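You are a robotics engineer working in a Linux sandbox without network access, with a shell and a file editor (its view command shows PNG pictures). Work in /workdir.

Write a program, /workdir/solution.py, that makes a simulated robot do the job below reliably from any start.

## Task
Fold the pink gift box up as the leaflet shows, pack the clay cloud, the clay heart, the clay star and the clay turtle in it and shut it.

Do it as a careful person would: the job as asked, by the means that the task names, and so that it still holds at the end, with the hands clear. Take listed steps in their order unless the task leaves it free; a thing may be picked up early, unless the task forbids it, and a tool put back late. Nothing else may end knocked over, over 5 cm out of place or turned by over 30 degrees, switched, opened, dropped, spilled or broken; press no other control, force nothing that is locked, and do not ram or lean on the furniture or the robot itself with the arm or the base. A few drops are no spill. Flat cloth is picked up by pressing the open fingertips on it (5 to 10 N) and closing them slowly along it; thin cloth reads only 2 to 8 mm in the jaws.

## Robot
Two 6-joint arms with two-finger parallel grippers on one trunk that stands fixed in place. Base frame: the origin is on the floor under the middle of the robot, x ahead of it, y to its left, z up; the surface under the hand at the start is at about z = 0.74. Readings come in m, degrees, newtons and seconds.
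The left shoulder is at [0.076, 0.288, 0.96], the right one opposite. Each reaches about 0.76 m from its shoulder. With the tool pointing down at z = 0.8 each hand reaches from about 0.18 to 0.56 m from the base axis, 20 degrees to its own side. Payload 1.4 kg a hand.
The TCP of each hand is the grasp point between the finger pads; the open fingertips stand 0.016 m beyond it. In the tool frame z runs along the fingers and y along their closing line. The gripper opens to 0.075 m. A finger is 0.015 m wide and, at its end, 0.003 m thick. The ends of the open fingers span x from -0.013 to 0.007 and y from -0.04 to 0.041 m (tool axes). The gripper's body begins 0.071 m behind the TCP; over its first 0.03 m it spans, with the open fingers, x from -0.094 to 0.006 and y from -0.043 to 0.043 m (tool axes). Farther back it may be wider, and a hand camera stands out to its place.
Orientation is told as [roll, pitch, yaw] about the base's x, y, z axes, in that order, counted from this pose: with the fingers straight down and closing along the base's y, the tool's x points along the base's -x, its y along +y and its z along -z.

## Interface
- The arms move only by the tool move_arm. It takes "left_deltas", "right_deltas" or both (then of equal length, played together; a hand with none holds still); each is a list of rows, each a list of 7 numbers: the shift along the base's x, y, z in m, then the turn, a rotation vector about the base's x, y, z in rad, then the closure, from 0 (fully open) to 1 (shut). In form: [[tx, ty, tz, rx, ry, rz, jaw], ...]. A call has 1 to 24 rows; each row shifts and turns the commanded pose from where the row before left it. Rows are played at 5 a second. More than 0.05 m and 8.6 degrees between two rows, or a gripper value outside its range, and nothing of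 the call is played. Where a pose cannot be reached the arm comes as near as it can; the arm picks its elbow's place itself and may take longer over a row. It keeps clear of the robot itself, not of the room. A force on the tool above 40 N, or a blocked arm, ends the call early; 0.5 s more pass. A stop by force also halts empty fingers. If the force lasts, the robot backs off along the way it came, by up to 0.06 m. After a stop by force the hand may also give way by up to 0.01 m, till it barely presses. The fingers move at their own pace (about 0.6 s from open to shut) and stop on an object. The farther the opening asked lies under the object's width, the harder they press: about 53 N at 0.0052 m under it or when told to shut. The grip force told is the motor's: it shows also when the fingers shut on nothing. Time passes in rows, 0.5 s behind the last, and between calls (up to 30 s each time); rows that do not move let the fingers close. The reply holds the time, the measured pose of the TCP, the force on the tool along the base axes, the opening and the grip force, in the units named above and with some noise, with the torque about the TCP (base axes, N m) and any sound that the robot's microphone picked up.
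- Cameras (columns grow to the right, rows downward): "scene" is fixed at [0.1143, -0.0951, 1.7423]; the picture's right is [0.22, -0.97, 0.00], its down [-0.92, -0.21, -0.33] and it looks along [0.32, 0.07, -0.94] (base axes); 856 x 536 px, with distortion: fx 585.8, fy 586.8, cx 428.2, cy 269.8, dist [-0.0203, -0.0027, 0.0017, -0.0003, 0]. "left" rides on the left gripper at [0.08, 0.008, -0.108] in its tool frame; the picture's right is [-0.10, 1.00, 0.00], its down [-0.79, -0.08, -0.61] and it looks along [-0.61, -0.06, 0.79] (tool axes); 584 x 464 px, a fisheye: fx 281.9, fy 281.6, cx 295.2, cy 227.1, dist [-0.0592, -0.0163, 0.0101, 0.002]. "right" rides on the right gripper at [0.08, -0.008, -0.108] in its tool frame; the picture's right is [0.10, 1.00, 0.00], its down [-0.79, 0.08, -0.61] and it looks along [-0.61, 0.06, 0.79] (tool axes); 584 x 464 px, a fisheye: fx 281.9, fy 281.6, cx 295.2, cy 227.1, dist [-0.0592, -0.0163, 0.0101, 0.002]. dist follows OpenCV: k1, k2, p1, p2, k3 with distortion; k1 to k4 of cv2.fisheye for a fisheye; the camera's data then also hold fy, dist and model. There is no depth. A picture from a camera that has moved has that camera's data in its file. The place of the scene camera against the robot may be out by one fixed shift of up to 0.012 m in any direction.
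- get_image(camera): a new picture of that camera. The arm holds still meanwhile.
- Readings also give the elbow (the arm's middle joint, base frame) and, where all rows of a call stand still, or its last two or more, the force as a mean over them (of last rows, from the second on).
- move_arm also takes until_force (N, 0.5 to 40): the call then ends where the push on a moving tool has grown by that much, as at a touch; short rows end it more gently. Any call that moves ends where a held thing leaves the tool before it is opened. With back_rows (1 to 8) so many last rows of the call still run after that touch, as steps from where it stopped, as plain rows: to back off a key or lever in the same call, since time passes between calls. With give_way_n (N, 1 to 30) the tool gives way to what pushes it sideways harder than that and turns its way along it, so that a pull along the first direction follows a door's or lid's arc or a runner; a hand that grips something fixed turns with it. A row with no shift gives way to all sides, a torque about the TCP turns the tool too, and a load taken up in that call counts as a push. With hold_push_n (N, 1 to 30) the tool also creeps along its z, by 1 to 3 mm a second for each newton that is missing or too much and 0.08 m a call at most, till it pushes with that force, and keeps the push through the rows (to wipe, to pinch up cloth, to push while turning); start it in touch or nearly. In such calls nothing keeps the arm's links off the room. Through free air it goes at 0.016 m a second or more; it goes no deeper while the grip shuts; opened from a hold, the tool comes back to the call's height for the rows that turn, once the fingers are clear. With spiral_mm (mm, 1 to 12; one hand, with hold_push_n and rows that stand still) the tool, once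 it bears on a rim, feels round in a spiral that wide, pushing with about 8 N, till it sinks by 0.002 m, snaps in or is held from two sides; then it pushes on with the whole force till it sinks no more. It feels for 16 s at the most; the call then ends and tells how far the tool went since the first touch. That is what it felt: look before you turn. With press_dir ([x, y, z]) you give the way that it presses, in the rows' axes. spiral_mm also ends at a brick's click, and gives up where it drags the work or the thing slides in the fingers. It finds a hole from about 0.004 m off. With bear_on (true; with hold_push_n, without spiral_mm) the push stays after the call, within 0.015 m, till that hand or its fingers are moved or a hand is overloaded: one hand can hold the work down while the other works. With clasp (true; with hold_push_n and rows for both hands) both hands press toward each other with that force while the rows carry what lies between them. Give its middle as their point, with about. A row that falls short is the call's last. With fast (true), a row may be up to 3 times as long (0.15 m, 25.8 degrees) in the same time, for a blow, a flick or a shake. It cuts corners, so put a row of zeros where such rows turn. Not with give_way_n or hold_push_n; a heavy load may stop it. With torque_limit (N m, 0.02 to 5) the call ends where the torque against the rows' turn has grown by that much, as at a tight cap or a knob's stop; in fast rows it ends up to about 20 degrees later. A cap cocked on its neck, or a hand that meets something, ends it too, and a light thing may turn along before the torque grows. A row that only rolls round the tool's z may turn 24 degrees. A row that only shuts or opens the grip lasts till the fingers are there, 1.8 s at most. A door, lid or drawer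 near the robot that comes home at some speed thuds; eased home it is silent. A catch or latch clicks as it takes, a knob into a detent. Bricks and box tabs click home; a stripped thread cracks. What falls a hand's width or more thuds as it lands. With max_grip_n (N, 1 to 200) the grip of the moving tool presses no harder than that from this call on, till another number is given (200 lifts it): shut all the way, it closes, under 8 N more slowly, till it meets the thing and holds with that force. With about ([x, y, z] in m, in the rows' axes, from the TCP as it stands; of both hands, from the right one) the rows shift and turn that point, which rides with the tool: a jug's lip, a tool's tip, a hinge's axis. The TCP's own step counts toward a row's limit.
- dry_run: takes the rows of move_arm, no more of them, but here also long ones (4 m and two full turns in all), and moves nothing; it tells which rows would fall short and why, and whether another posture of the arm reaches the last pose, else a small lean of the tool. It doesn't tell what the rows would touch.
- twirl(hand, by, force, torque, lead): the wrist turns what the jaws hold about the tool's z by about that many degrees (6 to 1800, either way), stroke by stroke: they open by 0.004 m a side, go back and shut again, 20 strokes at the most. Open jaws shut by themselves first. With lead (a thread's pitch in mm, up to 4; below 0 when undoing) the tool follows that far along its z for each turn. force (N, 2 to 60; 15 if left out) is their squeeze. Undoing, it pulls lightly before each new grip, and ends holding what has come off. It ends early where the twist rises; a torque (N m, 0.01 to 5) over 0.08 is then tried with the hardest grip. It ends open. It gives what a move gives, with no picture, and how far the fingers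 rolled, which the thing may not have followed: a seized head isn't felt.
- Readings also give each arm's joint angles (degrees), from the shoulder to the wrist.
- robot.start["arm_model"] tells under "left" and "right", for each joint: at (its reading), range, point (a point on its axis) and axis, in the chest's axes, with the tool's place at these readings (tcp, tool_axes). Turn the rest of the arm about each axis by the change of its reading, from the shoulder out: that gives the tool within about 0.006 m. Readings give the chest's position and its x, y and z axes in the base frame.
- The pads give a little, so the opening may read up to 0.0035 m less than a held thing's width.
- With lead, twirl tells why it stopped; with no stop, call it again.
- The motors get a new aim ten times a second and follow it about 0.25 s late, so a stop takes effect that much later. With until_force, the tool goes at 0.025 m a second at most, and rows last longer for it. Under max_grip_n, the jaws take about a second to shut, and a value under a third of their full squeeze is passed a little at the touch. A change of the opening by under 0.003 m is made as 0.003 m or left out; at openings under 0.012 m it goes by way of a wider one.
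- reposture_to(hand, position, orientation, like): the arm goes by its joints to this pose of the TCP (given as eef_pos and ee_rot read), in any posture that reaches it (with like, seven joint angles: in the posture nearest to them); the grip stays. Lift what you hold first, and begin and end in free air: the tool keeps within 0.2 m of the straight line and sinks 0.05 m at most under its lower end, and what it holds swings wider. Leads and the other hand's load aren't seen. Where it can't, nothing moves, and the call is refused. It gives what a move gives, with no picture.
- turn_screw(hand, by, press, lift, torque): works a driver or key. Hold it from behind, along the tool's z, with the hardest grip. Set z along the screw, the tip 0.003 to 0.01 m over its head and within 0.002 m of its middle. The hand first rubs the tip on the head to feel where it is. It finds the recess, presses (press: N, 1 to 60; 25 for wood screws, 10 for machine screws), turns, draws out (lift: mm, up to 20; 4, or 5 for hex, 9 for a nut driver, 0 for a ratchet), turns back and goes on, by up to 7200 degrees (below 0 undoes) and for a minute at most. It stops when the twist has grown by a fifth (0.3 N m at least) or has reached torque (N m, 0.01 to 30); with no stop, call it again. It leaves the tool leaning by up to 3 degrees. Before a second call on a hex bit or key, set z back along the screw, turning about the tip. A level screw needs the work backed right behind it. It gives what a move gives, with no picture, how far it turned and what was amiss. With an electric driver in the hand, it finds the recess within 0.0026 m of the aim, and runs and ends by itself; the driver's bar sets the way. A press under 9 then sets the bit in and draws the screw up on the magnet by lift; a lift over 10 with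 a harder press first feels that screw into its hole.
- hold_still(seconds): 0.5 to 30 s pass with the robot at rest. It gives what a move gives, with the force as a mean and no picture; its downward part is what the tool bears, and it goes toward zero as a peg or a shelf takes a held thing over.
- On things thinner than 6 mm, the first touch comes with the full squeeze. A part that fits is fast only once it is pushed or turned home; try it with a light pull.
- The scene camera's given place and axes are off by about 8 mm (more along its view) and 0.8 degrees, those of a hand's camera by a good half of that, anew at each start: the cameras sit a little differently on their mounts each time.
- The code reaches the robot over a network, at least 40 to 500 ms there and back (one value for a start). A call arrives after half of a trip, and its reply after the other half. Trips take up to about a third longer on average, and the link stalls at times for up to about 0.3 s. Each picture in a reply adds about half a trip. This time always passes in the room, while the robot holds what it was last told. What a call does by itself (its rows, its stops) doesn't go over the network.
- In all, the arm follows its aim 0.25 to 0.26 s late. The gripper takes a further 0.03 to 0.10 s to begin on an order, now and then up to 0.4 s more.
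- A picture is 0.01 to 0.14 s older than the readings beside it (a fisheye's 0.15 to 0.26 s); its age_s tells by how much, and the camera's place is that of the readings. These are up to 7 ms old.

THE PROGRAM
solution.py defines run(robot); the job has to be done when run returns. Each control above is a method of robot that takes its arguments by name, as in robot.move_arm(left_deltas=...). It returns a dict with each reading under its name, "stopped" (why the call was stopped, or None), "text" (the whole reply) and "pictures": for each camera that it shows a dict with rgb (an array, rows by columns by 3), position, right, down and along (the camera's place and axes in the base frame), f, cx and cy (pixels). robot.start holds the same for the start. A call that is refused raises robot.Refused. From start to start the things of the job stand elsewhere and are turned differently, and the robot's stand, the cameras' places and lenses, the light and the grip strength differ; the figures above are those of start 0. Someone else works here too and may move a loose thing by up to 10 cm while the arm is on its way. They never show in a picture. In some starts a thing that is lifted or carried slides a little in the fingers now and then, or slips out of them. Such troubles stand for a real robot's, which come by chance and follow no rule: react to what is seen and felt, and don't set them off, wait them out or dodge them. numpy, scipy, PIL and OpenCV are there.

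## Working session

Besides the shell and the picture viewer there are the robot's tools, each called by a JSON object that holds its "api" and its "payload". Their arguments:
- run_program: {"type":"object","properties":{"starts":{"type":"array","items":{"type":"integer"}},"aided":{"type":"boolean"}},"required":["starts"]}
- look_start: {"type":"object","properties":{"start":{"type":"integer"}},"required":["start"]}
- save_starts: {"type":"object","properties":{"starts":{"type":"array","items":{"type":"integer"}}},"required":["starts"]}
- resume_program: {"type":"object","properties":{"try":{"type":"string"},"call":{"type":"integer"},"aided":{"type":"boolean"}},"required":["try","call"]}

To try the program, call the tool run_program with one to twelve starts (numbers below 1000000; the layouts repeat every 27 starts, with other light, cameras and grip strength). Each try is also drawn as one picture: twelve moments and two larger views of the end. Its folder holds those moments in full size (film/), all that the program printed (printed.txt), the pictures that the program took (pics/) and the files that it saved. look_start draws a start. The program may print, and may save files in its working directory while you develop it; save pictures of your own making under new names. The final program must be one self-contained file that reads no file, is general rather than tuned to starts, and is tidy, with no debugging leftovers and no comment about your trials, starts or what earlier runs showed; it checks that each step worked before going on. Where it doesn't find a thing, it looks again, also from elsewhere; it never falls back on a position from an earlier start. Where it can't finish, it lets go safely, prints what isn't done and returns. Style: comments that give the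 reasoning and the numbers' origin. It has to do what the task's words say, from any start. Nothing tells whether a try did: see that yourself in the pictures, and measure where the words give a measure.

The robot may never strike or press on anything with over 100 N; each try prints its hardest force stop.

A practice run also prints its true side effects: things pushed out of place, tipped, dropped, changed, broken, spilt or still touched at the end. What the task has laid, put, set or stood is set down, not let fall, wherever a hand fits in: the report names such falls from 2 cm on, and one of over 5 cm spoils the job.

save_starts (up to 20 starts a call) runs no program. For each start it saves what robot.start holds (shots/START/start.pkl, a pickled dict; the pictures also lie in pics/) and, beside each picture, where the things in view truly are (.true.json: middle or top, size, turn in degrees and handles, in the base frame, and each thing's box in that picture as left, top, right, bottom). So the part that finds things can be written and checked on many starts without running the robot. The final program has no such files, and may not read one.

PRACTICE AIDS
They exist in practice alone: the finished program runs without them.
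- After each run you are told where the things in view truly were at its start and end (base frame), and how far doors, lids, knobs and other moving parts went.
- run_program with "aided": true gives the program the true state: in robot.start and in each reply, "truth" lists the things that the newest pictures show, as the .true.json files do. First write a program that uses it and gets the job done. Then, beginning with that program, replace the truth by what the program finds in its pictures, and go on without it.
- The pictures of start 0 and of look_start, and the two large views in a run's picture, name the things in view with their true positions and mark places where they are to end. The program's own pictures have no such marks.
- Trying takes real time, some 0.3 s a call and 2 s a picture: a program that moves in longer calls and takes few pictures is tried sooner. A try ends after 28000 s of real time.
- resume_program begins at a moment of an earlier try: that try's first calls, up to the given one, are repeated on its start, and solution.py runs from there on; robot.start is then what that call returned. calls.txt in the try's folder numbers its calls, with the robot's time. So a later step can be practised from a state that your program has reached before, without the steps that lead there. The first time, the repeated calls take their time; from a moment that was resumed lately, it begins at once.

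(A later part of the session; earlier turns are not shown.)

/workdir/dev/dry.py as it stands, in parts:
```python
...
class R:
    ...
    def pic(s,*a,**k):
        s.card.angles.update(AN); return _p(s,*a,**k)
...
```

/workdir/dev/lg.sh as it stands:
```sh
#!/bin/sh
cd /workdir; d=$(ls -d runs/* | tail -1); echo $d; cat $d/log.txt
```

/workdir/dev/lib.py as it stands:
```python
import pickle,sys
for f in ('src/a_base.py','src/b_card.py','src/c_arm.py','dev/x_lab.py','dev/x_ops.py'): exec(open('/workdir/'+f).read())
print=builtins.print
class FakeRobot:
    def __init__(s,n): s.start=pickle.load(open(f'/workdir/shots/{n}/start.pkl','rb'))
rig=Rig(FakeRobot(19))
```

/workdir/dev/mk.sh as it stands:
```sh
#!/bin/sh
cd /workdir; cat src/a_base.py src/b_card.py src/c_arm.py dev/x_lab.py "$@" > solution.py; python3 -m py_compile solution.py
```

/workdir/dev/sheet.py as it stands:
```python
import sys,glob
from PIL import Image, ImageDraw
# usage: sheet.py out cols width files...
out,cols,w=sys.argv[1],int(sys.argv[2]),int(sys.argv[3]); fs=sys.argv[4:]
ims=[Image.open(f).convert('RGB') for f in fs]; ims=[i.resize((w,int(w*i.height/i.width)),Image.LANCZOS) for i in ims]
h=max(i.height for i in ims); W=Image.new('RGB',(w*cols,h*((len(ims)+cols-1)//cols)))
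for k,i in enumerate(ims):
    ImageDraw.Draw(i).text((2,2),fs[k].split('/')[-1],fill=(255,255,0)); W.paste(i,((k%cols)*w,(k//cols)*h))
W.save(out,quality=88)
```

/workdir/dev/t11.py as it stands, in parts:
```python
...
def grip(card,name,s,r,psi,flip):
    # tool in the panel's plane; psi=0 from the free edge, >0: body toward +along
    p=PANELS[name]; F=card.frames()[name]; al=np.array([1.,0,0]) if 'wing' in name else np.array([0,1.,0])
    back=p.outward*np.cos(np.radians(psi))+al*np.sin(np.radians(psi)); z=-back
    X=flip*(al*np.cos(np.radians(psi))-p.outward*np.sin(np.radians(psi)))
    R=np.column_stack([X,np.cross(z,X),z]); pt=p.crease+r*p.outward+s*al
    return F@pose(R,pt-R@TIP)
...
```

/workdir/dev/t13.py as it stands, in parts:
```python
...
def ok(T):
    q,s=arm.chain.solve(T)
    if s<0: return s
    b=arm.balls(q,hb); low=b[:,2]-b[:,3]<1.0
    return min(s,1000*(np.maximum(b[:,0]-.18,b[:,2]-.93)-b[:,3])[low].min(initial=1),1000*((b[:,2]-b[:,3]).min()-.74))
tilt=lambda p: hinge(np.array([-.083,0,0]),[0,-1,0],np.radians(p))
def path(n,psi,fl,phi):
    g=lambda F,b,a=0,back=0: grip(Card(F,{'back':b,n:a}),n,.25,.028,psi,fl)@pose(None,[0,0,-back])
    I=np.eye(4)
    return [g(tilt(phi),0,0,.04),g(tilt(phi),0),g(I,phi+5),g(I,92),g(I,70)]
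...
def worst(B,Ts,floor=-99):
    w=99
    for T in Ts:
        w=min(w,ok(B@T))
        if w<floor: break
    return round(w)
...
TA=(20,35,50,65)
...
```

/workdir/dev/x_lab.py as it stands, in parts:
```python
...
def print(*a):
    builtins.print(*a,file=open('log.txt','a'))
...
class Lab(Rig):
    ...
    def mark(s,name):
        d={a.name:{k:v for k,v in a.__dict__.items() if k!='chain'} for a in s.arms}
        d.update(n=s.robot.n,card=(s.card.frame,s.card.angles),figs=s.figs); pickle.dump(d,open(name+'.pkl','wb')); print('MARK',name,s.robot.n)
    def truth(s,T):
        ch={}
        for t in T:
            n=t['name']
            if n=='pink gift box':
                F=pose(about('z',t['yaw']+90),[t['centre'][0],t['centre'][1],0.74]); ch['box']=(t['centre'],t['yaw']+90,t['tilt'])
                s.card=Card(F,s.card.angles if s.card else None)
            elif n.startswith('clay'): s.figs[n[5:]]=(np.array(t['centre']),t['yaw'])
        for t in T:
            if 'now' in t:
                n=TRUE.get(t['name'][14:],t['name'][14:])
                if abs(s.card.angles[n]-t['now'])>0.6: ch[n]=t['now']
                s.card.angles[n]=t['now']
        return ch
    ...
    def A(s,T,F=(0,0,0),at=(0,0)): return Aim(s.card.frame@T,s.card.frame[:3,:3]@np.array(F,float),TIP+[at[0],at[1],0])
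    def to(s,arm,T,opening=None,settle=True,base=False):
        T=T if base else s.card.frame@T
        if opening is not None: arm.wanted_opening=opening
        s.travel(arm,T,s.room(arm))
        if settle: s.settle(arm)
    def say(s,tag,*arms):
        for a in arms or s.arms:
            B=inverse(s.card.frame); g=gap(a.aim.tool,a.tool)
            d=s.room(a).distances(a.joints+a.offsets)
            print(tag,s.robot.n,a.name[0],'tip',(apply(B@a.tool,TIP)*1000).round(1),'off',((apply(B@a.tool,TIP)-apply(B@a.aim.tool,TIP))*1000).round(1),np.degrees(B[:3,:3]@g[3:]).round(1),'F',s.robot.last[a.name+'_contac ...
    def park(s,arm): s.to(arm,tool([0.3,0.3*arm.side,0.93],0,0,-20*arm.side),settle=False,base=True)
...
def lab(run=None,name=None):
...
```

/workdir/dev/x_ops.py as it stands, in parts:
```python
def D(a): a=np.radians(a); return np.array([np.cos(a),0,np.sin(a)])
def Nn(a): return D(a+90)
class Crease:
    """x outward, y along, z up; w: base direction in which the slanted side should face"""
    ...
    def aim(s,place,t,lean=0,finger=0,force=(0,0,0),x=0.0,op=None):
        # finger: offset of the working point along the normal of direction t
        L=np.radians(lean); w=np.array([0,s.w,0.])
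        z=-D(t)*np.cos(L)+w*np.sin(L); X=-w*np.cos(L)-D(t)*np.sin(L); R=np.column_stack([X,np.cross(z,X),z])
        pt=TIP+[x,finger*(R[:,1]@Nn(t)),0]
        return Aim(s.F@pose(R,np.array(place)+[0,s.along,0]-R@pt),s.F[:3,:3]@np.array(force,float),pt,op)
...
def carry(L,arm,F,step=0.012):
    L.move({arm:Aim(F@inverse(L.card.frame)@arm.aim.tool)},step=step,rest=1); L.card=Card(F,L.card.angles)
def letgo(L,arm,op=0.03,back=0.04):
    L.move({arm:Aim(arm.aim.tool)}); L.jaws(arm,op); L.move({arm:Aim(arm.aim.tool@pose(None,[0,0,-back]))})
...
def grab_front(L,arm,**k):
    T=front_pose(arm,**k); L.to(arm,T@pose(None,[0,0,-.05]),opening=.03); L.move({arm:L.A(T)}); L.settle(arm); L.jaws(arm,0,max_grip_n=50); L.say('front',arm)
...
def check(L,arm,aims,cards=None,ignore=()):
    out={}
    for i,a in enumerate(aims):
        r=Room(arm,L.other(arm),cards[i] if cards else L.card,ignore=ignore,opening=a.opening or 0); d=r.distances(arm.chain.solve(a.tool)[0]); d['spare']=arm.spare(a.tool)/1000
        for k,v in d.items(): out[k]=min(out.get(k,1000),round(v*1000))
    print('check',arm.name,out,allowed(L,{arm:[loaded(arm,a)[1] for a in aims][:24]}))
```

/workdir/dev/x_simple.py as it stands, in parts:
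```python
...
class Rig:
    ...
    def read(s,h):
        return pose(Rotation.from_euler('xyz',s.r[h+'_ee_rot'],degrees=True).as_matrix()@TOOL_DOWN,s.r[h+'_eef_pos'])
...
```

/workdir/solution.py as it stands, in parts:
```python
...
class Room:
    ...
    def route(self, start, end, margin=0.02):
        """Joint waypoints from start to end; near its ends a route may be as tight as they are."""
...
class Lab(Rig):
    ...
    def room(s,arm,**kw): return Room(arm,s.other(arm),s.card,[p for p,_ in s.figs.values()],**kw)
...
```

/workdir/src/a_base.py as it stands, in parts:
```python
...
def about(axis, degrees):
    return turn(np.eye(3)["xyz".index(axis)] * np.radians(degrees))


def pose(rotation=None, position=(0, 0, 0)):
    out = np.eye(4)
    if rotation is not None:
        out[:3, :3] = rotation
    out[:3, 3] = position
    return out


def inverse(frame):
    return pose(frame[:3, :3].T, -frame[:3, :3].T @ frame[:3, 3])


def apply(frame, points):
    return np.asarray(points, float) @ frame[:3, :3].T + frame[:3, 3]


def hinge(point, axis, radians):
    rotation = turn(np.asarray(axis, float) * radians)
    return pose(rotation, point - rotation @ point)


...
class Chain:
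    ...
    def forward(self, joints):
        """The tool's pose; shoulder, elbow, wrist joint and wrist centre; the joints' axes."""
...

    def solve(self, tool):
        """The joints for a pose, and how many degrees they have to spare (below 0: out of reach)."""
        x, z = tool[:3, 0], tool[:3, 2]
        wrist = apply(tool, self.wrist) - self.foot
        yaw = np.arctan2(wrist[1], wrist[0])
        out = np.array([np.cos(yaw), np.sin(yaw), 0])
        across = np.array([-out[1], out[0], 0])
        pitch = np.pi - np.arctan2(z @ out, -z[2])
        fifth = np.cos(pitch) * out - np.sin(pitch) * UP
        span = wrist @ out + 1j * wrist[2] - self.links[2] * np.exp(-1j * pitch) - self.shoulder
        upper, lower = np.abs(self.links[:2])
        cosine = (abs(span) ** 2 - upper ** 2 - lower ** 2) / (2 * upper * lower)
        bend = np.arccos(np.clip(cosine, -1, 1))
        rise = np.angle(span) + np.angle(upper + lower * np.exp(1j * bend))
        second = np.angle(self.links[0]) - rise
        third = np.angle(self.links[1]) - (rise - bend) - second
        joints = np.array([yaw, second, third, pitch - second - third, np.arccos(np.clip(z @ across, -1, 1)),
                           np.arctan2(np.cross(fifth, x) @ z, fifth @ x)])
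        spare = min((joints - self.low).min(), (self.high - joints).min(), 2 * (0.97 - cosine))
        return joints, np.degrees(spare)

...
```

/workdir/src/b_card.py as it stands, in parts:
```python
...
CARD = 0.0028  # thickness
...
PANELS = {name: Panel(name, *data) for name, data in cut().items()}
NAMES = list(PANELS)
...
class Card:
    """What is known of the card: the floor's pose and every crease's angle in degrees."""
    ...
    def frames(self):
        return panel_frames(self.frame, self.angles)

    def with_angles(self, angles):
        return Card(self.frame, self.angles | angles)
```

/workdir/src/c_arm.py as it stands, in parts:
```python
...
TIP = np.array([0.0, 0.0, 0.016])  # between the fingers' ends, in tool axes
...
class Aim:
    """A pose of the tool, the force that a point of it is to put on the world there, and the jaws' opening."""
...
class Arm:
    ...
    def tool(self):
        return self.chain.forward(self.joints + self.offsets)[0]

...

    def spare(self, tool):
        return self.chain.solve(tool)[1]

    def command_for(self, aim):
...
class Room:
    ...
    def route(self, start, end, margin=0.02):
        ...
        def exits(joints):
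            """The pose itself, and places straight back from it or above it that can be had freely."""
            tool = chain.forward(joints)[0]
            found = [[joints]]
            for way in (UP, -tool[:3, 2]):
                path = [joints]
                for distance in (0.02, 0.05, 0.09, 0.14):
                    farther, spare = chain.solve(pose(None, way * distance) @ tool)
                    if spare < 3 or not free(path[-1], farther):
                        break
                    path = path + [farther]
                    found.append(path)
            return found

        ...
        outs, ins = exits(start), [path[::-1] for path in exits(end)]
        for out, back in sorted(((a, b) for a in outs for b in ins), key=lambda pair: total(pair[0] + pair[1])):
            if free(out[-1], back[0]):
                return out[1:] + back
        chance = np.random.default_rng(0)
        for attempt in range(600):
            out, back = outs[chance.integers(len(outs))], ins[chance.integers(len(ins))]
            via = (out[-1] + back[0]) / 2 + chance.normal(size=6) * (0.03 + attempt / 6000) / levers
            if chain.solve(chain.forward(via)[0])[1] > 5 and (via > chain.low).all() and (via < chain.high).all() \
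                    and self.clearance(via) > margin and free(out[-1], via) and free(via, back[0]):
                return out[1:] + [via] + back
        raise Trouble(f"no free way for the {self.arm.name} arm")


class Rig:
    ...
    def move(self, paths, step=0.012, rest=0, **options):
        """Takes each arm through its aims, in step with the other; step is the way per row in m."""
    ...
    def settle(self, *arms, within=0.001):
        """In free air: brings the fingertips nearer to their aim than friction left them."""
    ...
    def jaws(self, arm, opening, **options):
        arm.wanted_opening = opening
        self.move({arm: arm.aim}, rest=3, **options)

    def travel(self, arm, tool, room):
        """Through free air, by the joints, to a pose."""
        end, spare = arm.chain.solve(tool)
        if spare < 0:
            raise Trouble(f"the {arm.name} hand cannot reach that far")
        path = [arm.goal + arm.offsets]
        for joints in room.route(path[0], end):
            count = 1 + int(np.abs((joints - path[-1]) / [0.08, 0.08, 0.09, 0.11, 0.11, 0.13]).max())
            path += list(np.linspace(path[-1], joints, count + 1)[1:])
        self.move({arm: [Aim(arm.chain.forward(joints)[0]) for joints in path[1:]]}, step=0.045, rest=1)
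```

```bash
cd /workdir && cat > dev/t14.py <<'E'
exec(open('/workdir/dev/t13.py').read().split("W=(")[0])
W=('left wing','right wing'); TA=(20,35,50,65)
def fold(n,psi,p): return [grip(Card(tilt(p),{'back':50,n:a}),n,.25,.028,psi,1)@pose(None,[0,0,-b]) for a,b in ((0,.04),(160,0),(80,.04),(0,0),(40,0),(120,0))]
P={(n[0],psi,phi):path(n,psi,1,phi) for n in W for psi in (35,50,65) for phi in (15,25,35)}
Fo={(n[0],psi,p):fold(n,psi,p) for n in W for psi in (35,50,65) for p in (0,10,20,30)}
G={(psi,fl,p):[[grip(Card(tilt(p),{'back':t,'flap':a}),'flap',.03*np.sign(psi)*(abs(psi)>30),.022,psi,fl)@pose(None,[0,0,-b]) for t in ts] for a,b,ts in ((115,0,TA),(0,.04,(50,)),(0,0,(50,)),(60,0,TA),(60,.04,(50,)))] for psi in (-65,-50,-35,-15,0,15,35,50,65) for fl in (1,-1) for p in (0,15)}
res=[]
for X in (.36,.40,.44,.48):
  for Y in (-.1,-.05,0,.05,.1):
    for d in range(-150,-89,10):
        B=pose(about('z',d),[X,Y,.74])
        H={p:round(Lf.spare(B@tilt(p)@tool([-.078,-.0,.028],90,25,at=(.006,0)))) for p in (0,10,15,20,25,30,35)}
        f=[max((min(H[k[2]],worst(B,Ts,-10)),k[1:]) for k,Ts in Fo.items() if k[0]==n) for n in 'lr']
        r=max((min(H[k[2]],worst(B,Ts,-10)),k) for k,Ts in P.items())
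        fl=max((min(H[k[2]],round(min(max(ok(B@T) for T in row) for row in Ts))),k) for k,Ts in G.items())
        res.append((min(f[0][0],f[1][0],r[0],fl[0]),X,Y,d,f[0],f[1],r,fl,H[0]))
for i in (0,4,5,6,7):
    print(i)
    for r in sorted(res,key=lambda r:-(r[i] if i==0 else r[i][0]))[:7]: print(r)
E
time python3 dev/t14.py
```

```text
0
(-3, 0.48, 0, -120, (0, (65, 0)), (7, (65, 10)), (-3, ('r', 65, 35)), (6, (-35, -1, 0)), 62)
(-4, 0.36, -0.1, -130, (5, (65, 10)), (-1, (65, 20)), (-4, ('l', 65, 35)), (-1, (-15, -1, 0)), 66)
(-4, 0.36, -0.05, -130, (12, (65, 10)), (-4, (65, 20)), (0, ('l', 65, 35)), (-4, (15, -1, 0)), 72)
(-4, 0.4, -0.1, -140, (12, (65, 10)), (-4, (65, 20)), (-3, ('l', 65, 35)), (-1, (0, -1, 0)), 49)
(-4, 0.48, 0.05, -120, (9, (65, 0)), (7, (65, 10)), (-4, ('r', 65, 25)), (5, (-35, 1, 0)), 65)
(-5, 0.44, 0.05, -150, (12, (65, 0)), (-2, (65, 10)), (-5, ('l', 35, 25)), (-2, (50, -1, 0)), 59)
(-6, 0.36, -0.1, -140, (12, (65, 10)), (-2, (65, 20)), (-5, ('l', 65, 35)), (-6, (15, -1, 0)), 64)
4
(-13, 0.48, 0.05, -150, (34, (65, 0)), (-13, (65, 10)), (-10, ('l', 50, 15)), (-9, (50, -1, 0)), 40)
(-21, 0.48, 0.1, -150, (33, (65, 0)), (-21, (50, 0)), (-10, ('l', 50, 15)), (-6, (50, -1, 0)), 51)
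(-19, 0.48, 0, -140, (31, (65, 0)), (7, (65, 10)), (-19, ('l', 35, 25)), (-9, (-15, 1, 0)), 38)
(-17, 0.48, 0.05, -140, (31, (65, 0)), (0, (65, 10)), (-11, ('l', 35, 15)), (-17, (15, -1, 0)), 53)
(-21, 0.44, 0.05, -130, (30, (65, 0)), (-5, (65, 10)), (-21, ('r', 50, 35)), (-7, (-15, 1, 0)), 68)
(-23, 0.48, 0.1, -140, (30, (65, 0)), (-16, (65, 10)), (-19, ('r', 35, 25)), (-23, (15, -1, 0)), 58)
(-17, 0.44, 0.1, -130, (29, (65, 0)), (-5, (65, 10)), (-17, ('l', 35, 25)), (-15, (-15, 1, 0)), 69)
5
(-27, 0.48, -0.1, -120, (-27, (65, 0)), (7, (65, 10)), (-13, ('r', 65, 35)), (9, (-15, -1, 0)), 21)
(-9, 0.48, -0.05, -130, (13, (65, 0)), (7, (65, 10)), (-9, ('r', 65, 25)), (3, (-35, -1, 0)), 32)
(-12, 0.48, -0.05, -120, (-12, (65, 0)), (7, (65, 10)), (-10, ('r', 65, 35)), (6, (-35, -1, 0)), 44)
(-19, 0.48, 0, -140, (31, (65, 0)), (7, (65, 10)), (-19, ('l', 35, 25)), (-9, (-15, 1, 0)), 38)
(-15, 0.48, 0, -130, (23, (65, 0)), (7, (65, 10)), (-15, ('l', 50, 25)), (-3, (-15, 1, 0)), 51)
(-3, 0.48, 0, -120, (0, (65, 0)), (7, (65, 10)), (-3, ('r', 65, 35)), (6, (-35, -1, 0)), 62)
(-44, 0.48, 0, -110, (-44, (65, 0)), (7, (65, 10)), (-7, ('r', 65, 35)), (22, (-35, -1, 0)), 64)
6
(-4, 0.36, -0.05, -130, (12, (65, 10)), (-4, (65, 20)), (0, ('l', 65, 35)), (-4, (15, -1, 0)), 72)
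(-9, 0.36, 0, -130, (12, (65, 10)), (-9, (65, 20)), (0, ('l', 65, 35)), (-5, (15, -1, 0)), 66)
(-20, 0.44, 0.1, -150, (12, (65, 0)), (-20, (65, 10)), (0, ('l', 35, 25)), (2, (50, -1, 0)), 60)
(-14, 0.36, 0.05, -150, (16, (65, 10)), (-14, (50, 0)), (-1, ('l', 65, 35)), (-10, (65, -1, 0)), 68)
(-11, 0.36, 0.05, -130, (12, (65, 10)), (-11, (65, 30)), (-1, ('l', 65, 35)), (-6, (15, -1, 0)), 59)
(-9, 0.4, 0, -150, (15, (65, 10)), (-9, (65, 10)), (-1, ('l', 35, 35)), (-1, (35, -1, 0)), 63)
(-9, 0.4, 0.05, -150, (14, (65, 10)), (-9, (65, 10)), (-1, ('l', 35, 35)), (3, (50, -1, 0)), 65)
7
(-190, 0.48, -0.1, -90, (-190, (65, 0)), (-29, (35, 30)), (-11, ('r', 50, 15)), (41, (-35, -1, 0)), 41)
(-180, 0.48, -0.05, -90, (-180, (65, 0)), (-20, (35, 30)), (-16, ('r', 35, 35)), (40, (-35, -1, 0)), 58)
(-135, 0.44, -0.05, -90, (-135, (65, 0)), (-13, (50, 30)), (-12, ('r', 65, 15)), (39, (-35, -1, 0)), 63)
(-174, 0.48, 0, -90, (-174, (65, 0)), (-13, (35, 30)), (-21, ('r', 50, 35)), (37, (-35, -1, 0)), 64)
(-130, 0.44, 0, -90, (-130, (65, 0)), (-12, (65, 30)), (-13, ('r', 65, 15)), (36, (-35, -1, 0)), 69)
(-131, 0.48, -0.1, -100, (-131, (65, 0)), (-11, (35, 20)), (-11, ('r', 35, 35)), (36, (-35, -1, 0)), 37)
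(-118, 0.48, -0.05, -100, (-118, (65, 0)), (-12, (50, 10)), (-14, ('r', 50, 35)), (35, (-35, -1, 0)), 59)
real	0m6.683s
user	0m6.829s
sys	0m0.040s
```

```bash
cd /workdir && cat > dev/t15.py <<'E'
import os; os.environ['OMP_NUM_THREADS']='1'
exec(open('/workdir/dev/t13.py').read().split("W=(")[0])
BASE={'left side':89,'right side':89,'front':90,'rim':88,'inner':91,'left front ear':90,'right front ear':90,'left back ear':80,'right back ear':80}
def clear(card,T,skip):
    b=hb; P=apply(T,b[:,:3]); fr=card.frames(); out={}
    for n in NAMES:
        if n in skip: continue
        l=apply(inverse(fr[n]),P); o=PANELS[n].outline
        out[n]=(np.linalg.norm(l-np.clip(l,[*o.min(0),0],[*o.max(0),CARD]),axis=1)-b[:,3]).min()*1000
    return out
if __name__=='__main__':
  for fl in (1,-1):
   for psi in (-30,-15,0,15,30,45,60):
    row=[]
    for a in (0,90,140,150,155,160):
        c=Card(np.eye(4),BASE|{'back':50,'lid':5,'left wing':a}); d=clear(c,grip(c,'left wing',.235+.02*(psi>20),.026,psi,fl),['left wing']); k=min(d,key=d.get); row.append('%d:%s %.0f (lid %.0f)'%(a,k,d[k],d['lid']))
    print(fl,psi,row[2:])
  res=[]; A=[0,15,30,60,90,120,140,150,156]
  for n in ('left wing','right wing'):
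   G={(psi,fl):[[grip(Card(np.eye(4),{'back':t[0],'lid':t[1],n:a}),n,.235+.02*(psi>20),.026,psi,fl) for t in ((30,0),(50,5),(70,10),(75,35))] for a in A] for psi in (-15,0,15,30,45,60) for fl in (1,-1)}
   for X in (.32,.38,.44):
    for Y in (-.15,-.05,.05,.15):
     for d in range(-160,91,20):
        B=pose(about('z',d),[X,Y,.74])
        for k,Ts in G.items():
            w=max(ok(B@T) for T in Ts[-1])
            if w<3: continue
            sp=[round(max(ok(B@T) for T in row)) for row in Ts]
            res.append((min(sp[2:]),n,X,Y,d,k,sp))
  for n in ('left wing','right wing'):
    print(n)
    for lo,hi in ((-160,-100),(-80,-20),(0,90)):
      for r in sorted([r for r in res if r[1]==n and lo<=r[4]<=hi],key=lambda r:-r[0])[:5]: print(r)
E
time python3 dev/t15.py
```

```text
1 -30 ['140:left back ear -6 (lid 9)', '150:right side -19 (lid 2)', '155:right side -29 (lid -6)', '160:right side -33 (lid -14)']
1 -15 ['140:right back ear 0 (lid 10)', '150:right back ear -11 (lid 7)', '155:right back ear -5 (lid 1)', '160:back -8 (lid -8)']
1 0 ['140:lid 12 (lid 12)', '150:lid 8 (lid 8)', '155:lid 6 (lid 6)', '160:lid 0 (lid 0)']
1 15 ['140:lid 11 (lid 11)', '150:lid 7 (lid 7)', '155:lid 5 (lid 5)', '160:lid -0 (lid -0)']
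1 30 ['140:lid 10 (lid 10)', '150:lid 7 (lid 7)', '155:lid 5 (lid 5)', '160:flap -3 (lid 1)']
1 45 ['140:lid 10 (lid 10)', '150:lid 6 (lid 6)', '155:flap 1 (lid 4)', '160:flap -8 (lid 2)']
1 60 ['140:lid 9 (lid 9)', '150:flap 3 (lid 6)', '155:flap -3 (lid 3)', '160:flap -8 (lid 0)']
-1 -30 ['140:lid 10 (lid 10)', '150:lid 7 (lid 7)', '155:right back ear 4 (lid 5)', '160:lid -3 (lid -3)']
-1 -15 ['140:lid 11 (lid 11)', '150:lid 7 (lid 7)', '155:right back ear -0 (lid 5)', '160:right back ear -11 (lid -0)']
-1 0 ['140:lid 12 (lid 12)', '150:lid 8 (lid 8)', '155:lid 6 (lid 6)', '160:lid 0 (lid 0)']
-1 15 ['140:lid 10 (lid 10)', '150:lid 7 (lid 7)', '155:flap 3 (lid 5)', '160:flap -6 (lid -2)']
-1 30 ['140:lid 9 (lid 9)', '150:flap 3 (lid 5)', '155:flap -1 (lid 3)', '160:flap -9 (lid 0)']
-1 45 ['140:flap 0 (lid 6)', '150:flap -4 (lid 2)', '155:flap -7 (lid 0)', '160:flap -11 (lid -2)']
-1 60 ['140:flap -10 (lid 1)', '150:flap -10 (lid -0)', '155:flap -10 (lid -2)', '160:flap -11 (lid -4)']
left wing
(39, 'left wing', 0.44, 0.15, -120, (60, 1), [26, 31, 39, 54, 61, 45, 47, 55, 50])
(31, 'left wing', 0.44, 0.05, -120, (60, 1), [23, 26, 31, 45, 53, 41, 53, 44, 39])
(28, 'left wing', 0.38, 0.05, -120, (60, 1), [27, 33, 39, 50, 39, 42, 50, 38, 28])
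(28, 'left wing', 0.38, 0.15, -120, (60, 1), [38, 31, 39, 57, 48, 34, 47, 38, 28])
(27, 'left wing', 0.44, 0.05, -140, (60, 1), [44, 42, 35, 27, 27, 34, 42, 48, 43])
(-7, 'left wing', 0.44, -0.15, -20, (60, -1), [-37, -23, -7, 32, 48, 64, 64, 65, 66])
(-10, 'left wing', 0.32, 0.15, -80, (60, -1), [-37, -24, -10, 4, 20, 38, 50, 55, 61])
(-13, 'left wing', 0.38, -0.15, -20, (60, -1), [-42, -29, -13, 24, 45, 53, 51, 52, 53])
(-14, 'left wing', 0.32, 0.05, -80, (60, -1), [-44, -27, -14, 10, 35, 54, 59, 55, 53])
(-15, 'left wing', 0.32, -0.05, -80, (60, -1), [-33, -23, -15, 3, 25, 45, 55, 53, 52])
(48, 'left wing', 0.44, -0.05, 40, (60, -1), [14, 32, 50, 60, 59, 63, 62, 55, 48])
(39, 'left wing', 0.44, -0.15, 20, (60, -1), [2, 20, 39, 59, 50, 52, 58, 63, 57])
(39, 'left wing', 0.44, -0.05, 40, (45, -1), [3, 24, 39, 50, 46, 48, 46, 42, 40])
(36, 'left wing', 0.44, 0.05, 40, (45, -1), [-55, -9, 36, 50, 61, 64, 55, 49, 46])
(34, 'left wing', 0.44, -0.15, 40, (60, -1), [24, 42, 59, 47, 44, 52, 54, 41, 34])
right wing
(20, 'right wing', 0.44, -0.05, -120, (60, 1), [6, 13, 20, 38, 32, 25, 23, 23, 23])
(18, 'right wing', 0.44, -0.15, -140, (60, 1), [7, 13, 18, 36, 32, 30, 30, 31, 32])
(16, 'right wing', 0.44, 0.05, -100, (60, 1), [13, 13, 21, 45, 46, 37, 25, 20, 16])
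(16, 'right wing', 0.44, 0.15, -100, (60, 1), [7, 13, 16, 39, 55, 46, 37, 33, 31])
(14, 'right wing', 0.44, -0.05, -120, (45, 1), [8, -1, 14, 30, 18, 31, 26, 21, 19])
(3, 'right wing', 0.32, 0.05, -80, (60, -1), [25, 28, 28, 35, 41, 22, 11, 6, 3])
(0, 'right wing', 0.32, 0.05, -80, (60, 1), [-4, -1, 0, 18, 35, 25, 13, 7, 4])
(0, 'right wing', 0.32, 0.15, -80, (60, 1), [-3, -5, 0, 18, 50, 33, 20, 14, 11])
(-15, 'right wing', 0.32, -0.15, -40, (60, 1), [13, 0, -15, -3, 3, 23, 15, 11, 9])
(-25, 'right wing', 0.38, -0.15, -40, (60, 1), [7, -5, -19, -25, 16, 29, 15, 10, 6])
(47, 'right wing', 0.38, 0.05, 40, (60, -1), [16, 34, 52, 68, 63, 68, 61, 54, 47])
(45, 'right wing', 0.44, 0.05, 40, (60, -1), [-9, 18, 45, 66, 77, 74, 64, 58, 51])
(42, 'right wing', 0.44, -0.15, 20, (60, -1), [6, 23, 42, 57, 49, 52, 59, 61, 54])
(40, 'right wing', 0.44, -0.05, 20, (60, -1), [21, 39, 57, 60, 56, 63, 57, 48, 40])
(39, 'right wing', 0.38, 0.05, 40, (45, -1), [5, 27, 40, 54, 46, 53, 46, 41, 39])
real	0m7.177s
user	0m6.956s
sys	0m0.082s
```

```bash
cd /workdir
cat >> dev/x_ops.py <<'E'
def grip(card,name,s,r,psi,flip,back=0):
    p=PANELS[name]; F=card.frames()[name]; al=np.array([1.,0,0]) if 'wing' in name else np.array([0,1.,0])
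    z=-(p.outward*np.cos(np.radians(psi))+al*np.sin(np.radians(psi)))
    X=flip*(al*np.cos(np.radians(psi))-p.outward*np.sin(np.radians(psi)))
    R=np.column_stack([X,np.cross(z,X),z]); pt=p.crease+r*p.outward+s*al
    return F@pose(R,pt-R@(TIP+[0,0,back]))
def tilt(p): return hinge(np.array([-.083,0,0]),[0,-1,0],np.radians(p))
def station(x,y,d): return pose(about('z',d),[x,y,.74])
E
cat > dev/e12.py <<'E'
HG=tool([-.078,0,.028],90,10,at=(.006,0))
def shift(L,F,down=0):
    L.move({L.left:[Aim(F@HG)]+[Aim(F@HG,(0,0,-down))]*(down>0)},rest=1); L.card=Card(F,L.card.angles)
def wing(L,name,top=156,psi=55,a0=10):
    R=L.right; G=lambda a,back=0: Aim(grip(L.card.with_angles({name:a}),name,.25,.026,psi,1,back))
    now=L.card.angles[name]
    S=lambda back: Aim(pose(None,apply(G(now,back).tool,TIP)-apply(G(a0,back).tool,TIP))@G(a0,back).tool)
    arc=[G(a) for a in np.linspace(a0,top,16)]; check(L,R,[S(.04)]+arc,ignore=NAMES)
    L.to(R,S(.04).tool,opening=.04,base=True); L.move({R:S(0)}); L.settle(R); L.pic('right',tag='around')
    R.wanted_opening=0; L.move({R:G(a0)},step=.003,rest=3,max_grip_n=50); L.say('pinch',R)
    out=[G(a) for a in np.linspace(top,82,8)]+[G(82,.045)]
    L.move({R:arc[:10]},step=.02); L.say('mid',R); card=L.card; L.card=Card(card.frame,card.angles); L.pic('right','left')
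    L.move({R:arc[10:]},step=.02,rest=1); L.say('top',R); L.pic('right','left','scene')
    L.move({R:out[:-1]},step=.02); L.jaws(R,.025); L.move({R:out[-1]}); L.card.angles[name]=82; L.pic('right','left',tag='rest')
@lab('032_start19','clicked')
def run(L):
    R,Lf=L.right,L.left
    grab_front(L,R); carry(L,R,station(.44,.04,-28)); letgo(L,R,back=.05); L.pic('right'); L.park(R)
    L.to(Lf,HG@pose(None,[0,0,-.045]),opening=.03); L.move({Lf:L.A(HG)}); L.settle(Lf); L.jaws(Lf,0,max_grip_n=60); L.say('hold',Lf)
    F=station(.46,0,-85); shift(L,L.card.frame@tilt(13)); shift(L,F@tilt(13)); L.pic('scene','left'); L.card=Card(F@tilt(13),L.card.angles)
    C=Crease(Card(F),'back',[1,0,0]); op=.05
    P=lambda a,r=.215,dn=0,f=0: C.aim(r*D(a)-Nn(a)*dn,min(a+25,75),35,-op/2,f*Nn(a),x=.006)
    L.to(R,P(19,.265,.015).tool,opening=op,base=True); L.move({R:[P(19,dn=.015),P(21)]}); L.pic('right')
    shift(L,F,3); L.say('flat'); L.pic('right','left')
    arc=[P(a,f=1.2) for a in np.linspace(25,94,12)]; check(L,R,arc,ignore=NAMES)
    for i in (0,4,8): L.move({R:arc[i:i+4]}); L.say('up',R); L.pic('right','left')
    L.pic('scene'); L.move({R:[P(a) for a in np.linspace(94,42,8)]+[P(42,.27)]}); L.card.angles['back']=50; L.pic('right','left'); L.park(R); L.mark('raised')
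    shift(L,station(.44,.07,-122),3); L.pic('left','scene'); wing(L,'left wing'); L.mark('lw')
    L.park(R); shift(L,station(.48,-.04,-122),3); L.pic('left','scene'); wing(L,'right wing',a0=15); L.mark('rw')
E
dev/mk.sh dev/x_ops.py dev/e12.py && python3 dev/dry.py
```

```text
resume 032_start19 call 375
check right {'table': 107, 'card': 1000, 'things': 1000, 'stand': 125, 'arm': 70, 'spare': 46} None
MARK raised 413
check right {'table': 128, 'card': 1000, 'things': 1000, 'stand': 45, 'arm': 111, 'spare': 2} None
MARK lw 433
Traceback (most recent call last):
  File "solution.py", line 635, in g
    try: f(L)
         ~^^^
  File "solution.py", line 798, in run
    L.park(R); shift(L,station(.48,-.04,-122),3); L.pic('left','scene'); wing(L,'right wing',a0=15); L.mark('rw')
               ~~~~~^^^^^^^^^^^^^^^^^^^^^^^^^^^^
  File "solution.py", line 772, in shift
    L.move({L.left:[Aim(F@HG)]+[Aim(F@HG,(0,0,-down))]*(down>0)},rest=1); L.card=Card(F,L.card.angles)
    ~~~~~~^^^^^^^^^^^^^^^^^^^^^^^^^^^^^^^^^^^^^^^^^^^^^^^^^^^^^^^^^^^^^^
  File "solution.py", line 458, in move
    raise Trouble(f"the {arm.name} hand cannot reach that far")
Trouble: the left hand cannot reach that far


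time 74
```

```bash
cd /workdir && sed -i 's/HG=tool(\[-.078,0,.028\],90,10/HG=tool([-.078,0,.028],90,25/; s/station(.44,.04,-28)/station(.43,.04,-30)/' dev/e12.py && dev/mk.sh dev/x_ops.py dev/e12.py && python3 dev/dry.py -v | grep -v "^  pic"
```

```text
resume 032_start19 call 375
front 378 r tip [-73.  -21.4  28.2] off [ 5.   3.9 -3.5] [-0.7  0.3 -0.5] F [0, 0, 0] op 0.0 spare 58 {'card': -5}
hold 387 l tip [-78.9   9.6  27.6] off [-0.9  4.1 -2.9] [ 0.4  0.2 -0.1] F [0, 0, 0] op 0.0 spare 16 {'card': -5}
flat 395 l tip [-84.8  -9.3  15.9] off [ -6.8 -14.7 -14.6] [-3.   1.5 -0.1] F [0, 0, 0] op 0.0 spare 66 {'card': -6}
flat 395 r tip [265.7   5.3  96.6] off [-0.9  0.4 -1.7] [-1.7  0.2 -0.4] F [0, 0, 0] op 50.0 spare 42 {}
check right {'table': 107, 'card': 1000, 'things': 1000, 'stand': 125, 'arm': 69, 'spare': 46} None
up 399 r tip [209.   12.3 173.2] off [-5.5  7.3 10.7] [0.6 0.8 0.1] F [0, 0, 0] op 50.0 spare 64 {}
up 402 r tip [127.3   9.2 213.8] off [-8.4  4.3  2.1] [-0.6  0.8  0.2] F [0, 0, 0] op 50.0 spare 58 {}
up 405 r tip [ 33.8   6.7 225.1] off [-9.5  1.8 -0.6] [-0.8  0.7  0.2] F [0, 0, 0] op 50.0 spare 53 {}
MARK raised 413
check right {'table': 128, 'card': 1000, 'things': 1000, 'stand': 45, 'arm': 123, 'spare': 2} None
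pinch 421 r tip [182.5  98.1 137.7] off [-3.8  0.7  4.3] [-0.5 -0.3 -0.2] F [0, 0, 0] op 0.0 spare 12 {'card': 1}
mid 422 r tip [169.1  69.1 148.6] off [-1.   0.7  1.6] [ 0.5 -0.6  0.4] F [0, 0, 0] op 0.0 spare 28 {}
top 425 r tip [178.9  48.4 139.7] off [-2.8  0.3  2.4] [ 0.6 -0.5  0.1] F [0, 0, 0] op 0.0 spare 44 {'card': -2}
MARK lw 433
check right {'table': 130, 'card': 1000, 'things': 1000, 'stand': -18, 'arm': 108, 'spare': 20} None
pinch 443 r tip [179.6 -96.2 136. ] off [-5.1  0.7  1.2] [-0.  -1.3 -0.1] F [0, 0, 0] op 0.0 spare 23 {'card': 4, 'stand': -11}
mid 444 r tip [168.3 -65.5 147.8] off [-1.8  1.9  0.8] [-0.8 -1.  -0.9] F [0, 0, 0] op 0.0 spare 29 {}
top 447 r tip [183.1 -48.6 135.4] off [ 1.4 -0.5 -1.9] [-2.  -1.5 -0.8] F [0, 0, 0] op 0.0 spare 20 {'card': -11}
MARK rw 455

time 101
```

```bash
cd /workdir && cp dev/e12.py /tmp/e12.py; for v in ".48,-.03,-112:25" ".48,-.06,-115:25" ".49,-.05,-110:20" ".49,-.08,-120:25"; do sed "s/station(.44,.07,-122)/station(.44,.08,-128)/; s/station(.48,-.04,-122)/station(${v%:*})/; s/a0=15/a0=${v#*:}/" /tmp/e12.py > dev/e12.py; dev/mk.sh dev/x_ops.py dev/e12.py && echo $v && python3 dev/dry.py | grep -E "check|Trouble" | tail -2; done
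```

```text
.48,-.03,-112:25
check right {'table': 128, 'card': 1000, 'things': 1000, 'stand': 45, 'arm': 121, 'spare': 17} None
check right {'table': 134, 'card': 1000, 'things': 1000, 'stand': -4, 'arm': 110, 'spare': 7} None
.48,-.06,-115:25
check right {'table': 128, 'card': 1000, 'things': 1000, 'stand': 45, 'arm': 121, 'spare': 17} None
check right {'table': 134, 'card': 1000, 'things': 1000, 'stand': -4, 'arm': 110, 'spare': 9} None
.49,-.05,-110:20
check right {'table': 128, 'card': 1000, 'things': 1000, 'stand': 45, 'arm': 121, 'spare': 17} None
check right {'table': 132, 'card': 1000, 'things': 1000, 'stand': -11, 'arm': 111, 'spare': 1} None
.49,-.08,-120:25
check right {'table': 128, 'card': 1000, 'things': 1000, 'stand': 45, 'arm': 121, 'spare': 17} None
check right {'table': 134, 'card': 1000, 'things': 1000, 'stand': -4, 'arm': 109, 'spare': 12} None
```

```bash
cd /workdir && for v in ".48,-.05,-120)@tilt(7:20" ".48,-.05,-120)@tilt(12:15" ; do sed "s/station(.44,.07,-122)/station(.44,.08,-128)/; s/station(.48,-.04,-122),3/station(${v%:*}),1/; s/a0=15/a0=${v#*:}/" /tmp/e12.py > dev/e12.py; dev/mk.sh dev/x_ops.py dev/e12.py && echo $v && python3 dev/dry.py | grep -E "check|Trouble" | tail -2; done
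```

```text
.48,-.05,-120)@tilt(7:20
check right {'table': 128, 'card': 1000, 'things': 1000, 'stand': 45, 'arm': 121, 'spare': 17} None
check right {'table': 163, 'card': 1000, 'things': 1000, 'stand': 6, 'arm': 100, 'spare': 6} None
.48,-.05,-120)@tilt(12:15
    raise Trouble(f"the {arm.name} hand cannot reach that far")
Trouble: the right hand cannot reach that far
```

```bash
cd /workdir && sed "s/station(.44,.07,-122)/station(.44,.08,-128)/; s/station(.48,-.04,-122),3/station(.49,-.07,-120)@tilt(4),1/; s/a0=15/a0=22/" /tmp/e12.py > dev/e12.py; sed -i "s/                s.card=Card(F,s.card.angles if s.card else None)/                if not s.card or t['tilt']<2: s.card=Card(F,s.card.angles if s.card else None)/" dev/x_lab.py; dev/mk.sh dev/x_ops.py dev/e12.py && python3 dev/dry.py
```

```text
resume 032_start19 call 375
check right {'table': 107, 'card': 1000, 'things': 1000, 'stand': 125, 'arm': 69, 'spare': 46} None
MARK raised 413
check right {'table': 128, 'card': 1000, 'things': 1000, 'stand': 45, 'arm': 121, 'spare': 17} None
MARK lw 433
check right {'table': 151, 'card': 1000, 'things': 1000, 'stand': 11, 'arm': 105, 'spare': 8} None
MARK rw 455

time 102
```

{"api": "resume_program", "payload": {"try": "032_start19", "call": 375, "aided": true}}

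```text
start 19: the program ran to its end; ended at 703 s after 19 calls; force stops 0; side effects: none; picture: runs/033_start19/film.png
truly, at the start (base frame, m): pink gift box middle [0.35, 0.018, 0.741], turned -93.0 degrees; clay cloud middle [0.424, 0.207, 0.749], turned -146.0 degrees; pink gift box inside top [0.352, 0.018, 0.743], turned -93.0 degrees; clay heart middle [0.338, 0.32, 0.749], turned 172.0 degrees; clay star middle [0.479, -0.173, 0.749], turned -18.0 degrees; clay turtle middle [0.369, -0.171, 0.749], turned 141.0 degrees; pink gift box left side middle [0.356, 0.12, 0.741], turned to -0.0 degrees (shut 90.0, open 0.0); pink gift box left back ear middle [0.462, 0.114, 0.741], turned to 0.0 degrees (shut 90.0, open 0.0); pink gift box left front ear middle [0.249, 0.126, 0.741], turned to -0.0 degrees (shut 90.0, open 0.0); pink gift box back wall middle [0.457, 0.012, 0.741], turned to -0.0 degrees (shut 90.0, open 0.0); pink gift box front wall middle [0.243, 0.025, 0.741], turned to -0.0 degrees (shut 90.0, open 0.0); pink gift box wall top middle [0.214, 0.026, 0.741], turned to -0.0 degrees (shut 90.0, open 0.0); pink gift box left lid wing middle [0.567, 0.097, 0.741], turned to 0.0 degrees (shut 90.0, open 0.0); pink gift box inner wall middle [0.185, 0.028, 0.741], turned to 0.0 degrees (shut 90.0, open 0.0); pink gift box right side middle [0.344, -0.084, 0.741], turned to -0.0 degrees (shut 90.0, open 0.0); pink gift box lid middle [0.559, 0.006, 0.741], turned to 0.0 degrees (shut 90.0, open 0.0)
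truly, at the end (base frame, m): pink gift box middle [0.432, 0.042, 0.742], turned -120.0 degrees; clay cloud middle [0.424, 0.207, 0.749], turned -146.0 degrees; pink gift box inside top [0.433, 0.041, 0.743], turned -120.0 degrees; clay heart middle [0.338, 0.32, 0.749], turned 172.0 degrees; clay star middle [0.479, -0.173, 0.749], turned -18.0 degrees; clay turtle middle [0.369, -0.171, 0.749], turned 141.0 degrees; pink gift box wall top middle [0.364, 0.081, 0.793], turned to 86.6 degrees (shut 90.0, open 0.0); pink gift box inner wall middle [0.367, 0.079, 0.768], turned to 92.6 degrees (shut 90.0, open 0.0); pink gift box left side middle [0.47, 0.108, 0.767], turned to 89.1 degrees (shut 90.0, open 0.0); pink gift box front wall middle [0.361, 0.083, 0.767], turned to 89.4 degrees (shut 90.0, open 0.0); pink gift box right side middle [0.393, -0.025, 0.767], turned to 89.1 degrees (shut 90.0, open 0.0); pink gift box right front ear middle [0.34, 0.04, 0.767], turned to 89.6 degrees (shut 90.0, open 0.0); pink gift box left back ear middle [0.531, 0.042, 0.767], turned to 73.9 degrees (shut 90.0, open 0.0); pink gift box right back ear middle [0.48, -0.042, 0.767], turned to 78.5 degrees (shut 90.0, open 0.0); pink gift box back wall middle [0.525, -0.012, 0.742], turned to 0.0 degrees (shut 90.0, open 0.0); pink gift box lid middle [0.613, -0.063, 0.742], turned to -0.0 degrees (shut 90.0, open 0.0)
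truly, parts that move: pink gift box left side turns from 90 (shut) to 0 (open) degrees: -0 at the start, -0 to 89.1 on the way, 89.1 at the end; pink gift box left back ear turns from 90 (shut) to 0 (open) degrees: 0 at the start, 0 to 73.9 on the way, 73.9 at the end; pink gift box left front ear turns from 90 (shut) to 0 (open) degrees: -0 at the start, -0 to 89.6 on the way, 89.6 at the end; pink gift box back wall turns from 90 (shut) to 0 (open) degrees: -0 at the start, -0.1 to 0.2 on the way, 0 at the end; pink gift box front wall turns from 90 (shut) to 0 (open) degrees: -0 at the start, -0 to 89.9 on the way, 89.4 at the end; pink gift box wall top turns from 90 (shut) to 0 (open) degrees: -0 at the start, -0 to 88.1 on the way, 86.6 at the end; pink gift box left lid wing turns from 90 (shut) to 0 (open) degrees: 0 at the start, 0 to 0 on the way, 0 at the end; pink gift box inner wall turns from 90 (shut) to 0 (open) degrees: 0 at the start, 0 to 106.2 on the way, 92.6 at the end
```

```bash
cd /workdir && dev/lg.sh | cut -c1-230; ls $(ls -d runs/* | tail -1)/pics/*.png | sed 's/.*\///' | tr '\n' ' '
```

```text
runs/033_start19
front 384 r tip [-79.1 -24.2  32.5] off [-1.1  1.   0.8] [-0.1  0.3  0.3] F [-1.9, -1.5, 0.7] op 8.9 spare 58 {'card': -5}
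  pic  389 {'box': ([0.432, 0.042, 0.742], -30.0, 0), 'rim': 86.6, 'inner': 92.6}
   !! 391 {'left hand out of reach, approached as far as the arm can': 'row 14 (row 14: joint 4 at its end (1 is at the shoulder); short by 0.02 m and 5.0 degrees)'}
ck (most recent call last):
  File "solution.py", line 635, in g
    try: f(L)
         ~^^^
  File "solution.py", line 788, in run
    L.to(Lf,HG@pose(None,[0,0,-.045]),opening=.03); L.move({Lf:L.A(HG)}); L.settle(Lf); L.jaws(Lf,0,max_grip_n=60); L.say('hold',Lf)
    ~~~~^^^^^^^^^^^^^^^^^^^^^^^^^^^^^^^^^^^^^^^^^^
  File "solution.py", line 611, in to
    s.travel(arm,T,s.room(arm))
    ~~~~~~~~^^^^^^^^^^^^^^^^^^^
  File "solution.py", line 521, in travel
    self.move({arm: [Aim(arm.chain.forward(joints)[0]) for joints in path[1:]]}, step=0.045, rest=1)
    ~~~~~~~~~^^^^^^^^^^^^^^^^^^^^^^^^^^^^^^^^^^^^^^^^^^^^^^^^^^^^^^^^^^^^^^^^^^^^^^^^^^^^^^^^^^^^^^^
  File "solution.py", line 468, in move
    self.play(rows, options)
    ~~~~~~~~~^^^^^^^^^^^^^^^
  File "solution.py", line 494, in play
    raise Trouble(why)
<run_path>.Trouble: left hand out of reach, approached as far as the arm can

  pic fail 394 {'box': ([0.432, 0.042, 0.742], -30.0, 0)}
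435_right.png 450_right.png 453_scene.png 454_left.png 455_right.png 
```

```bash
cd /workdir && python3 - <<'E'
s=open('src/c_arm.py').read()
s=s.replace('''    def spare(self, tool):
        return self.chain.solve(tool)[1]
''','''    def solve(self, tool):
        """True joints for a pose, and the degrees to spare; the robot limits the joints as it reads them."""
        joints, spare = self.chain.solve(tool)
        read = joints - self.offsets
        return joints, min(spare, np.degrees(np.minimum(read - self.chain.low, self.chain.high - read).min()))

    def spare(self, tool):
        return self.solve(tool)[1]
''')
s=s.replace("farther, spare = chain.solve(pose(None, way * distance) @ tool)","farther, spare = self.arm.solve(pose(None, way * distance) @ tool)")
s=s.replace("if chain.solve(chain.forward(via)[0])[1] > 5 and","if self.arm.spare(chain.forward(via)[0]) > 5 and")
s=s.replace("end, spare = arm.chain.solve(tool)","end, spare = arm.solve(tool)")
open('src/c_arm.py','w').write(s)
E
cat > /tmp/a.py <<'E'
exec(open('/workdir/dev/lib.py').read())
d=pickle.load(open('/workdir/runs/032_start19/clicked.pkl','rb'))
for a in rig.arms: a.__dict__.update(d[a.name]); print(a.name,np.degrees(a.offsets).round(1),np.degrees(a.trim).round(1),np.degrees(a.joints).round())
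for lean in (10,25,38):
  for X,Y,dd in ((.43,.04,-30),(.40,.08,-30),(.40,.08,-45),(.43,.08,-60)):
    HG=tool([-.078,0,.028],90,lean,at=(.006,0)); print(lean,X,Y,dd,[(np.degrees(q).round(),round(s)) for q,s in [rig.left.solve(station(X,Y,dd)@HG@pose(None,[0,0,-b])) for b in (0,.045)]])
E
python3 /tmp/a.py; tail -5 runs/033_start19/calls.txt | cut -c1-300
```

```text
left [ 0.7  0.9 -2.6  4.4 -1.2  1.5] [ 0.1 -0.2 -0.2 -0.1  0.   0.1] [ -0.  -1.  98.  62. 109.  -1.]
right [ 0.5 -0.7  0.7 -0.9  1.  -0.3] [-0.   1.1 -1.7  1.4  0.3  0.2] [39. 52. 65. 65. 89. 42.]
10 0.43 0.04 -30 [(array([-33.,  34., 105.,  41.,  80., -94.]), 23), (array([-35.,  30., 101.,  50.,  80., -95.]), 22)]
10 0.4 0.08 -30 [(array([-31.,  26., 119.,  35.,  80., -91.]), 26), (array([-32.,  21., 115.,  45.,  80., -92.]), 25)]
10 0.4 0.08 -45 [(array([-27.,  27., 118.,  32.,  80., -72.]), 45), (array([-28.,  21., 115.,  42.,  80., -73.]), 43)]
10 0.43 0.08 -60 [(array([-23.,  33., 107.,  33.,  82., -52.]), 55), (array([-23.,  27., 105.,  42.,  82., -53.]), 46)]
25 0.43 0.04 -30 [(array([ -41.,   37.,  102.,   47.,   65., -102.]), 14), (array([ -44.,   33.,   97.,   56.,   66., -105.]), 11)]
25 0.4 0.08 -30 [(array([ -39.,   28.,  116.,   40.,   65., -100.]), 16), (array([ -42.,   24.,  112.,   50.,   66., -104.]), 13)]
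25 0.4 0.08 -45 [(array([-36.,  25., 122.,  29.,  65., -80.]), 37), (array([-39.,  19., 118.,  40.,  65., -83.]), 33)]
25 0.43 0.08 -60 [(array([-29.,  27., 118.,  21.,  69., -56.]), 54), (array([-32.,  20., 117.,  30.,  68., -59.]), 55)]
38 0.43 0.04 -30 [(array([ -47.,   42.,   96.,   55.,   54., -111.]), 5), (array([ -51.,   41.,   89.,   65.,   55., -116.]), 1)]
38 0.4 0.08 -30 [(array([ -46.,   33.,  112.,   47.,   54., -110.]), 7), (array([ -50.,   31.,  106.,   59.,   55., -115.]), 1)]
38 0.4 0.08 -45 [(array([-43.,  27., 122.,  29.,  52., -87.]), 29), (array([-48.,  22., 119.,  41.,  52., -94.]), 23)]
38 0.43 0.08 -60 [(array([-35.,  26., 126.,  11.,  56., -60.]), 47), (array([-40.,  18., 125.,  21.,  55., -65.]), 47)]
390 697.5 s move_arm
391 701.3 s move_arm
392 701.8 s get_image
393 702.4 s get_image
394 703.0 s get_image
```

```bash
cd /workdir && git status 2>/dev/null | head -1; cat > /tmp/a.py <<'E'
import pickle,builtins
src=open('/workdir/runs/033_start19/solution.py').read().split("HG=tool")[0]; exec(src); print=builtins.print
class F:
    start=pickle.load(open('/workdir/shots/19/start.pkl','rb')); Refused=Exception
L=Lab(F,'032_start19','clicked'); L.card=Card(station(.432,.042,-30),L.card.angles)
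R=L.right; R.goal=R.chain.solve(tool([0.3,-0.3,0.93],0,0,20))[0]-R.offsets
HG=tool([-.078,0,.028],90,25,at=(.006,0)); a=L.left; a.wanted_opening=.03
for q in [a.goal+a.offsets]+L.room(a).route(a.goal+a.offsets,a.chain.solve(L.card.frame@HG@pose(None,[0,0,-.045]))[0]): print(np.degrees(q).round(),a.chain.forward(q)[0][:3,3].round(3))
lg=pickle.load(open('/workdir/runs/033_start19/log.pkl','rb')); print(np.degrees(lg[-1]['arms']['left'][0]).round())
E
python3 /tmp/a.py; python3 dev/sheet.py pics/s.jpg 1 856 runs/033_start19/pics/453_scene.png
```

```text
[ 12.   6. 108.  70. 110.  13.] [0.3   0.305 0.945]
[ -43.   32.   95.   60.   66. -105.] [0.354 0.063 0.846]
[ -43.   33.   97.   56.   66. -105.] [0.354 0.063 0.826]
[-41.  44.  52.  86.  59. -85.]
```

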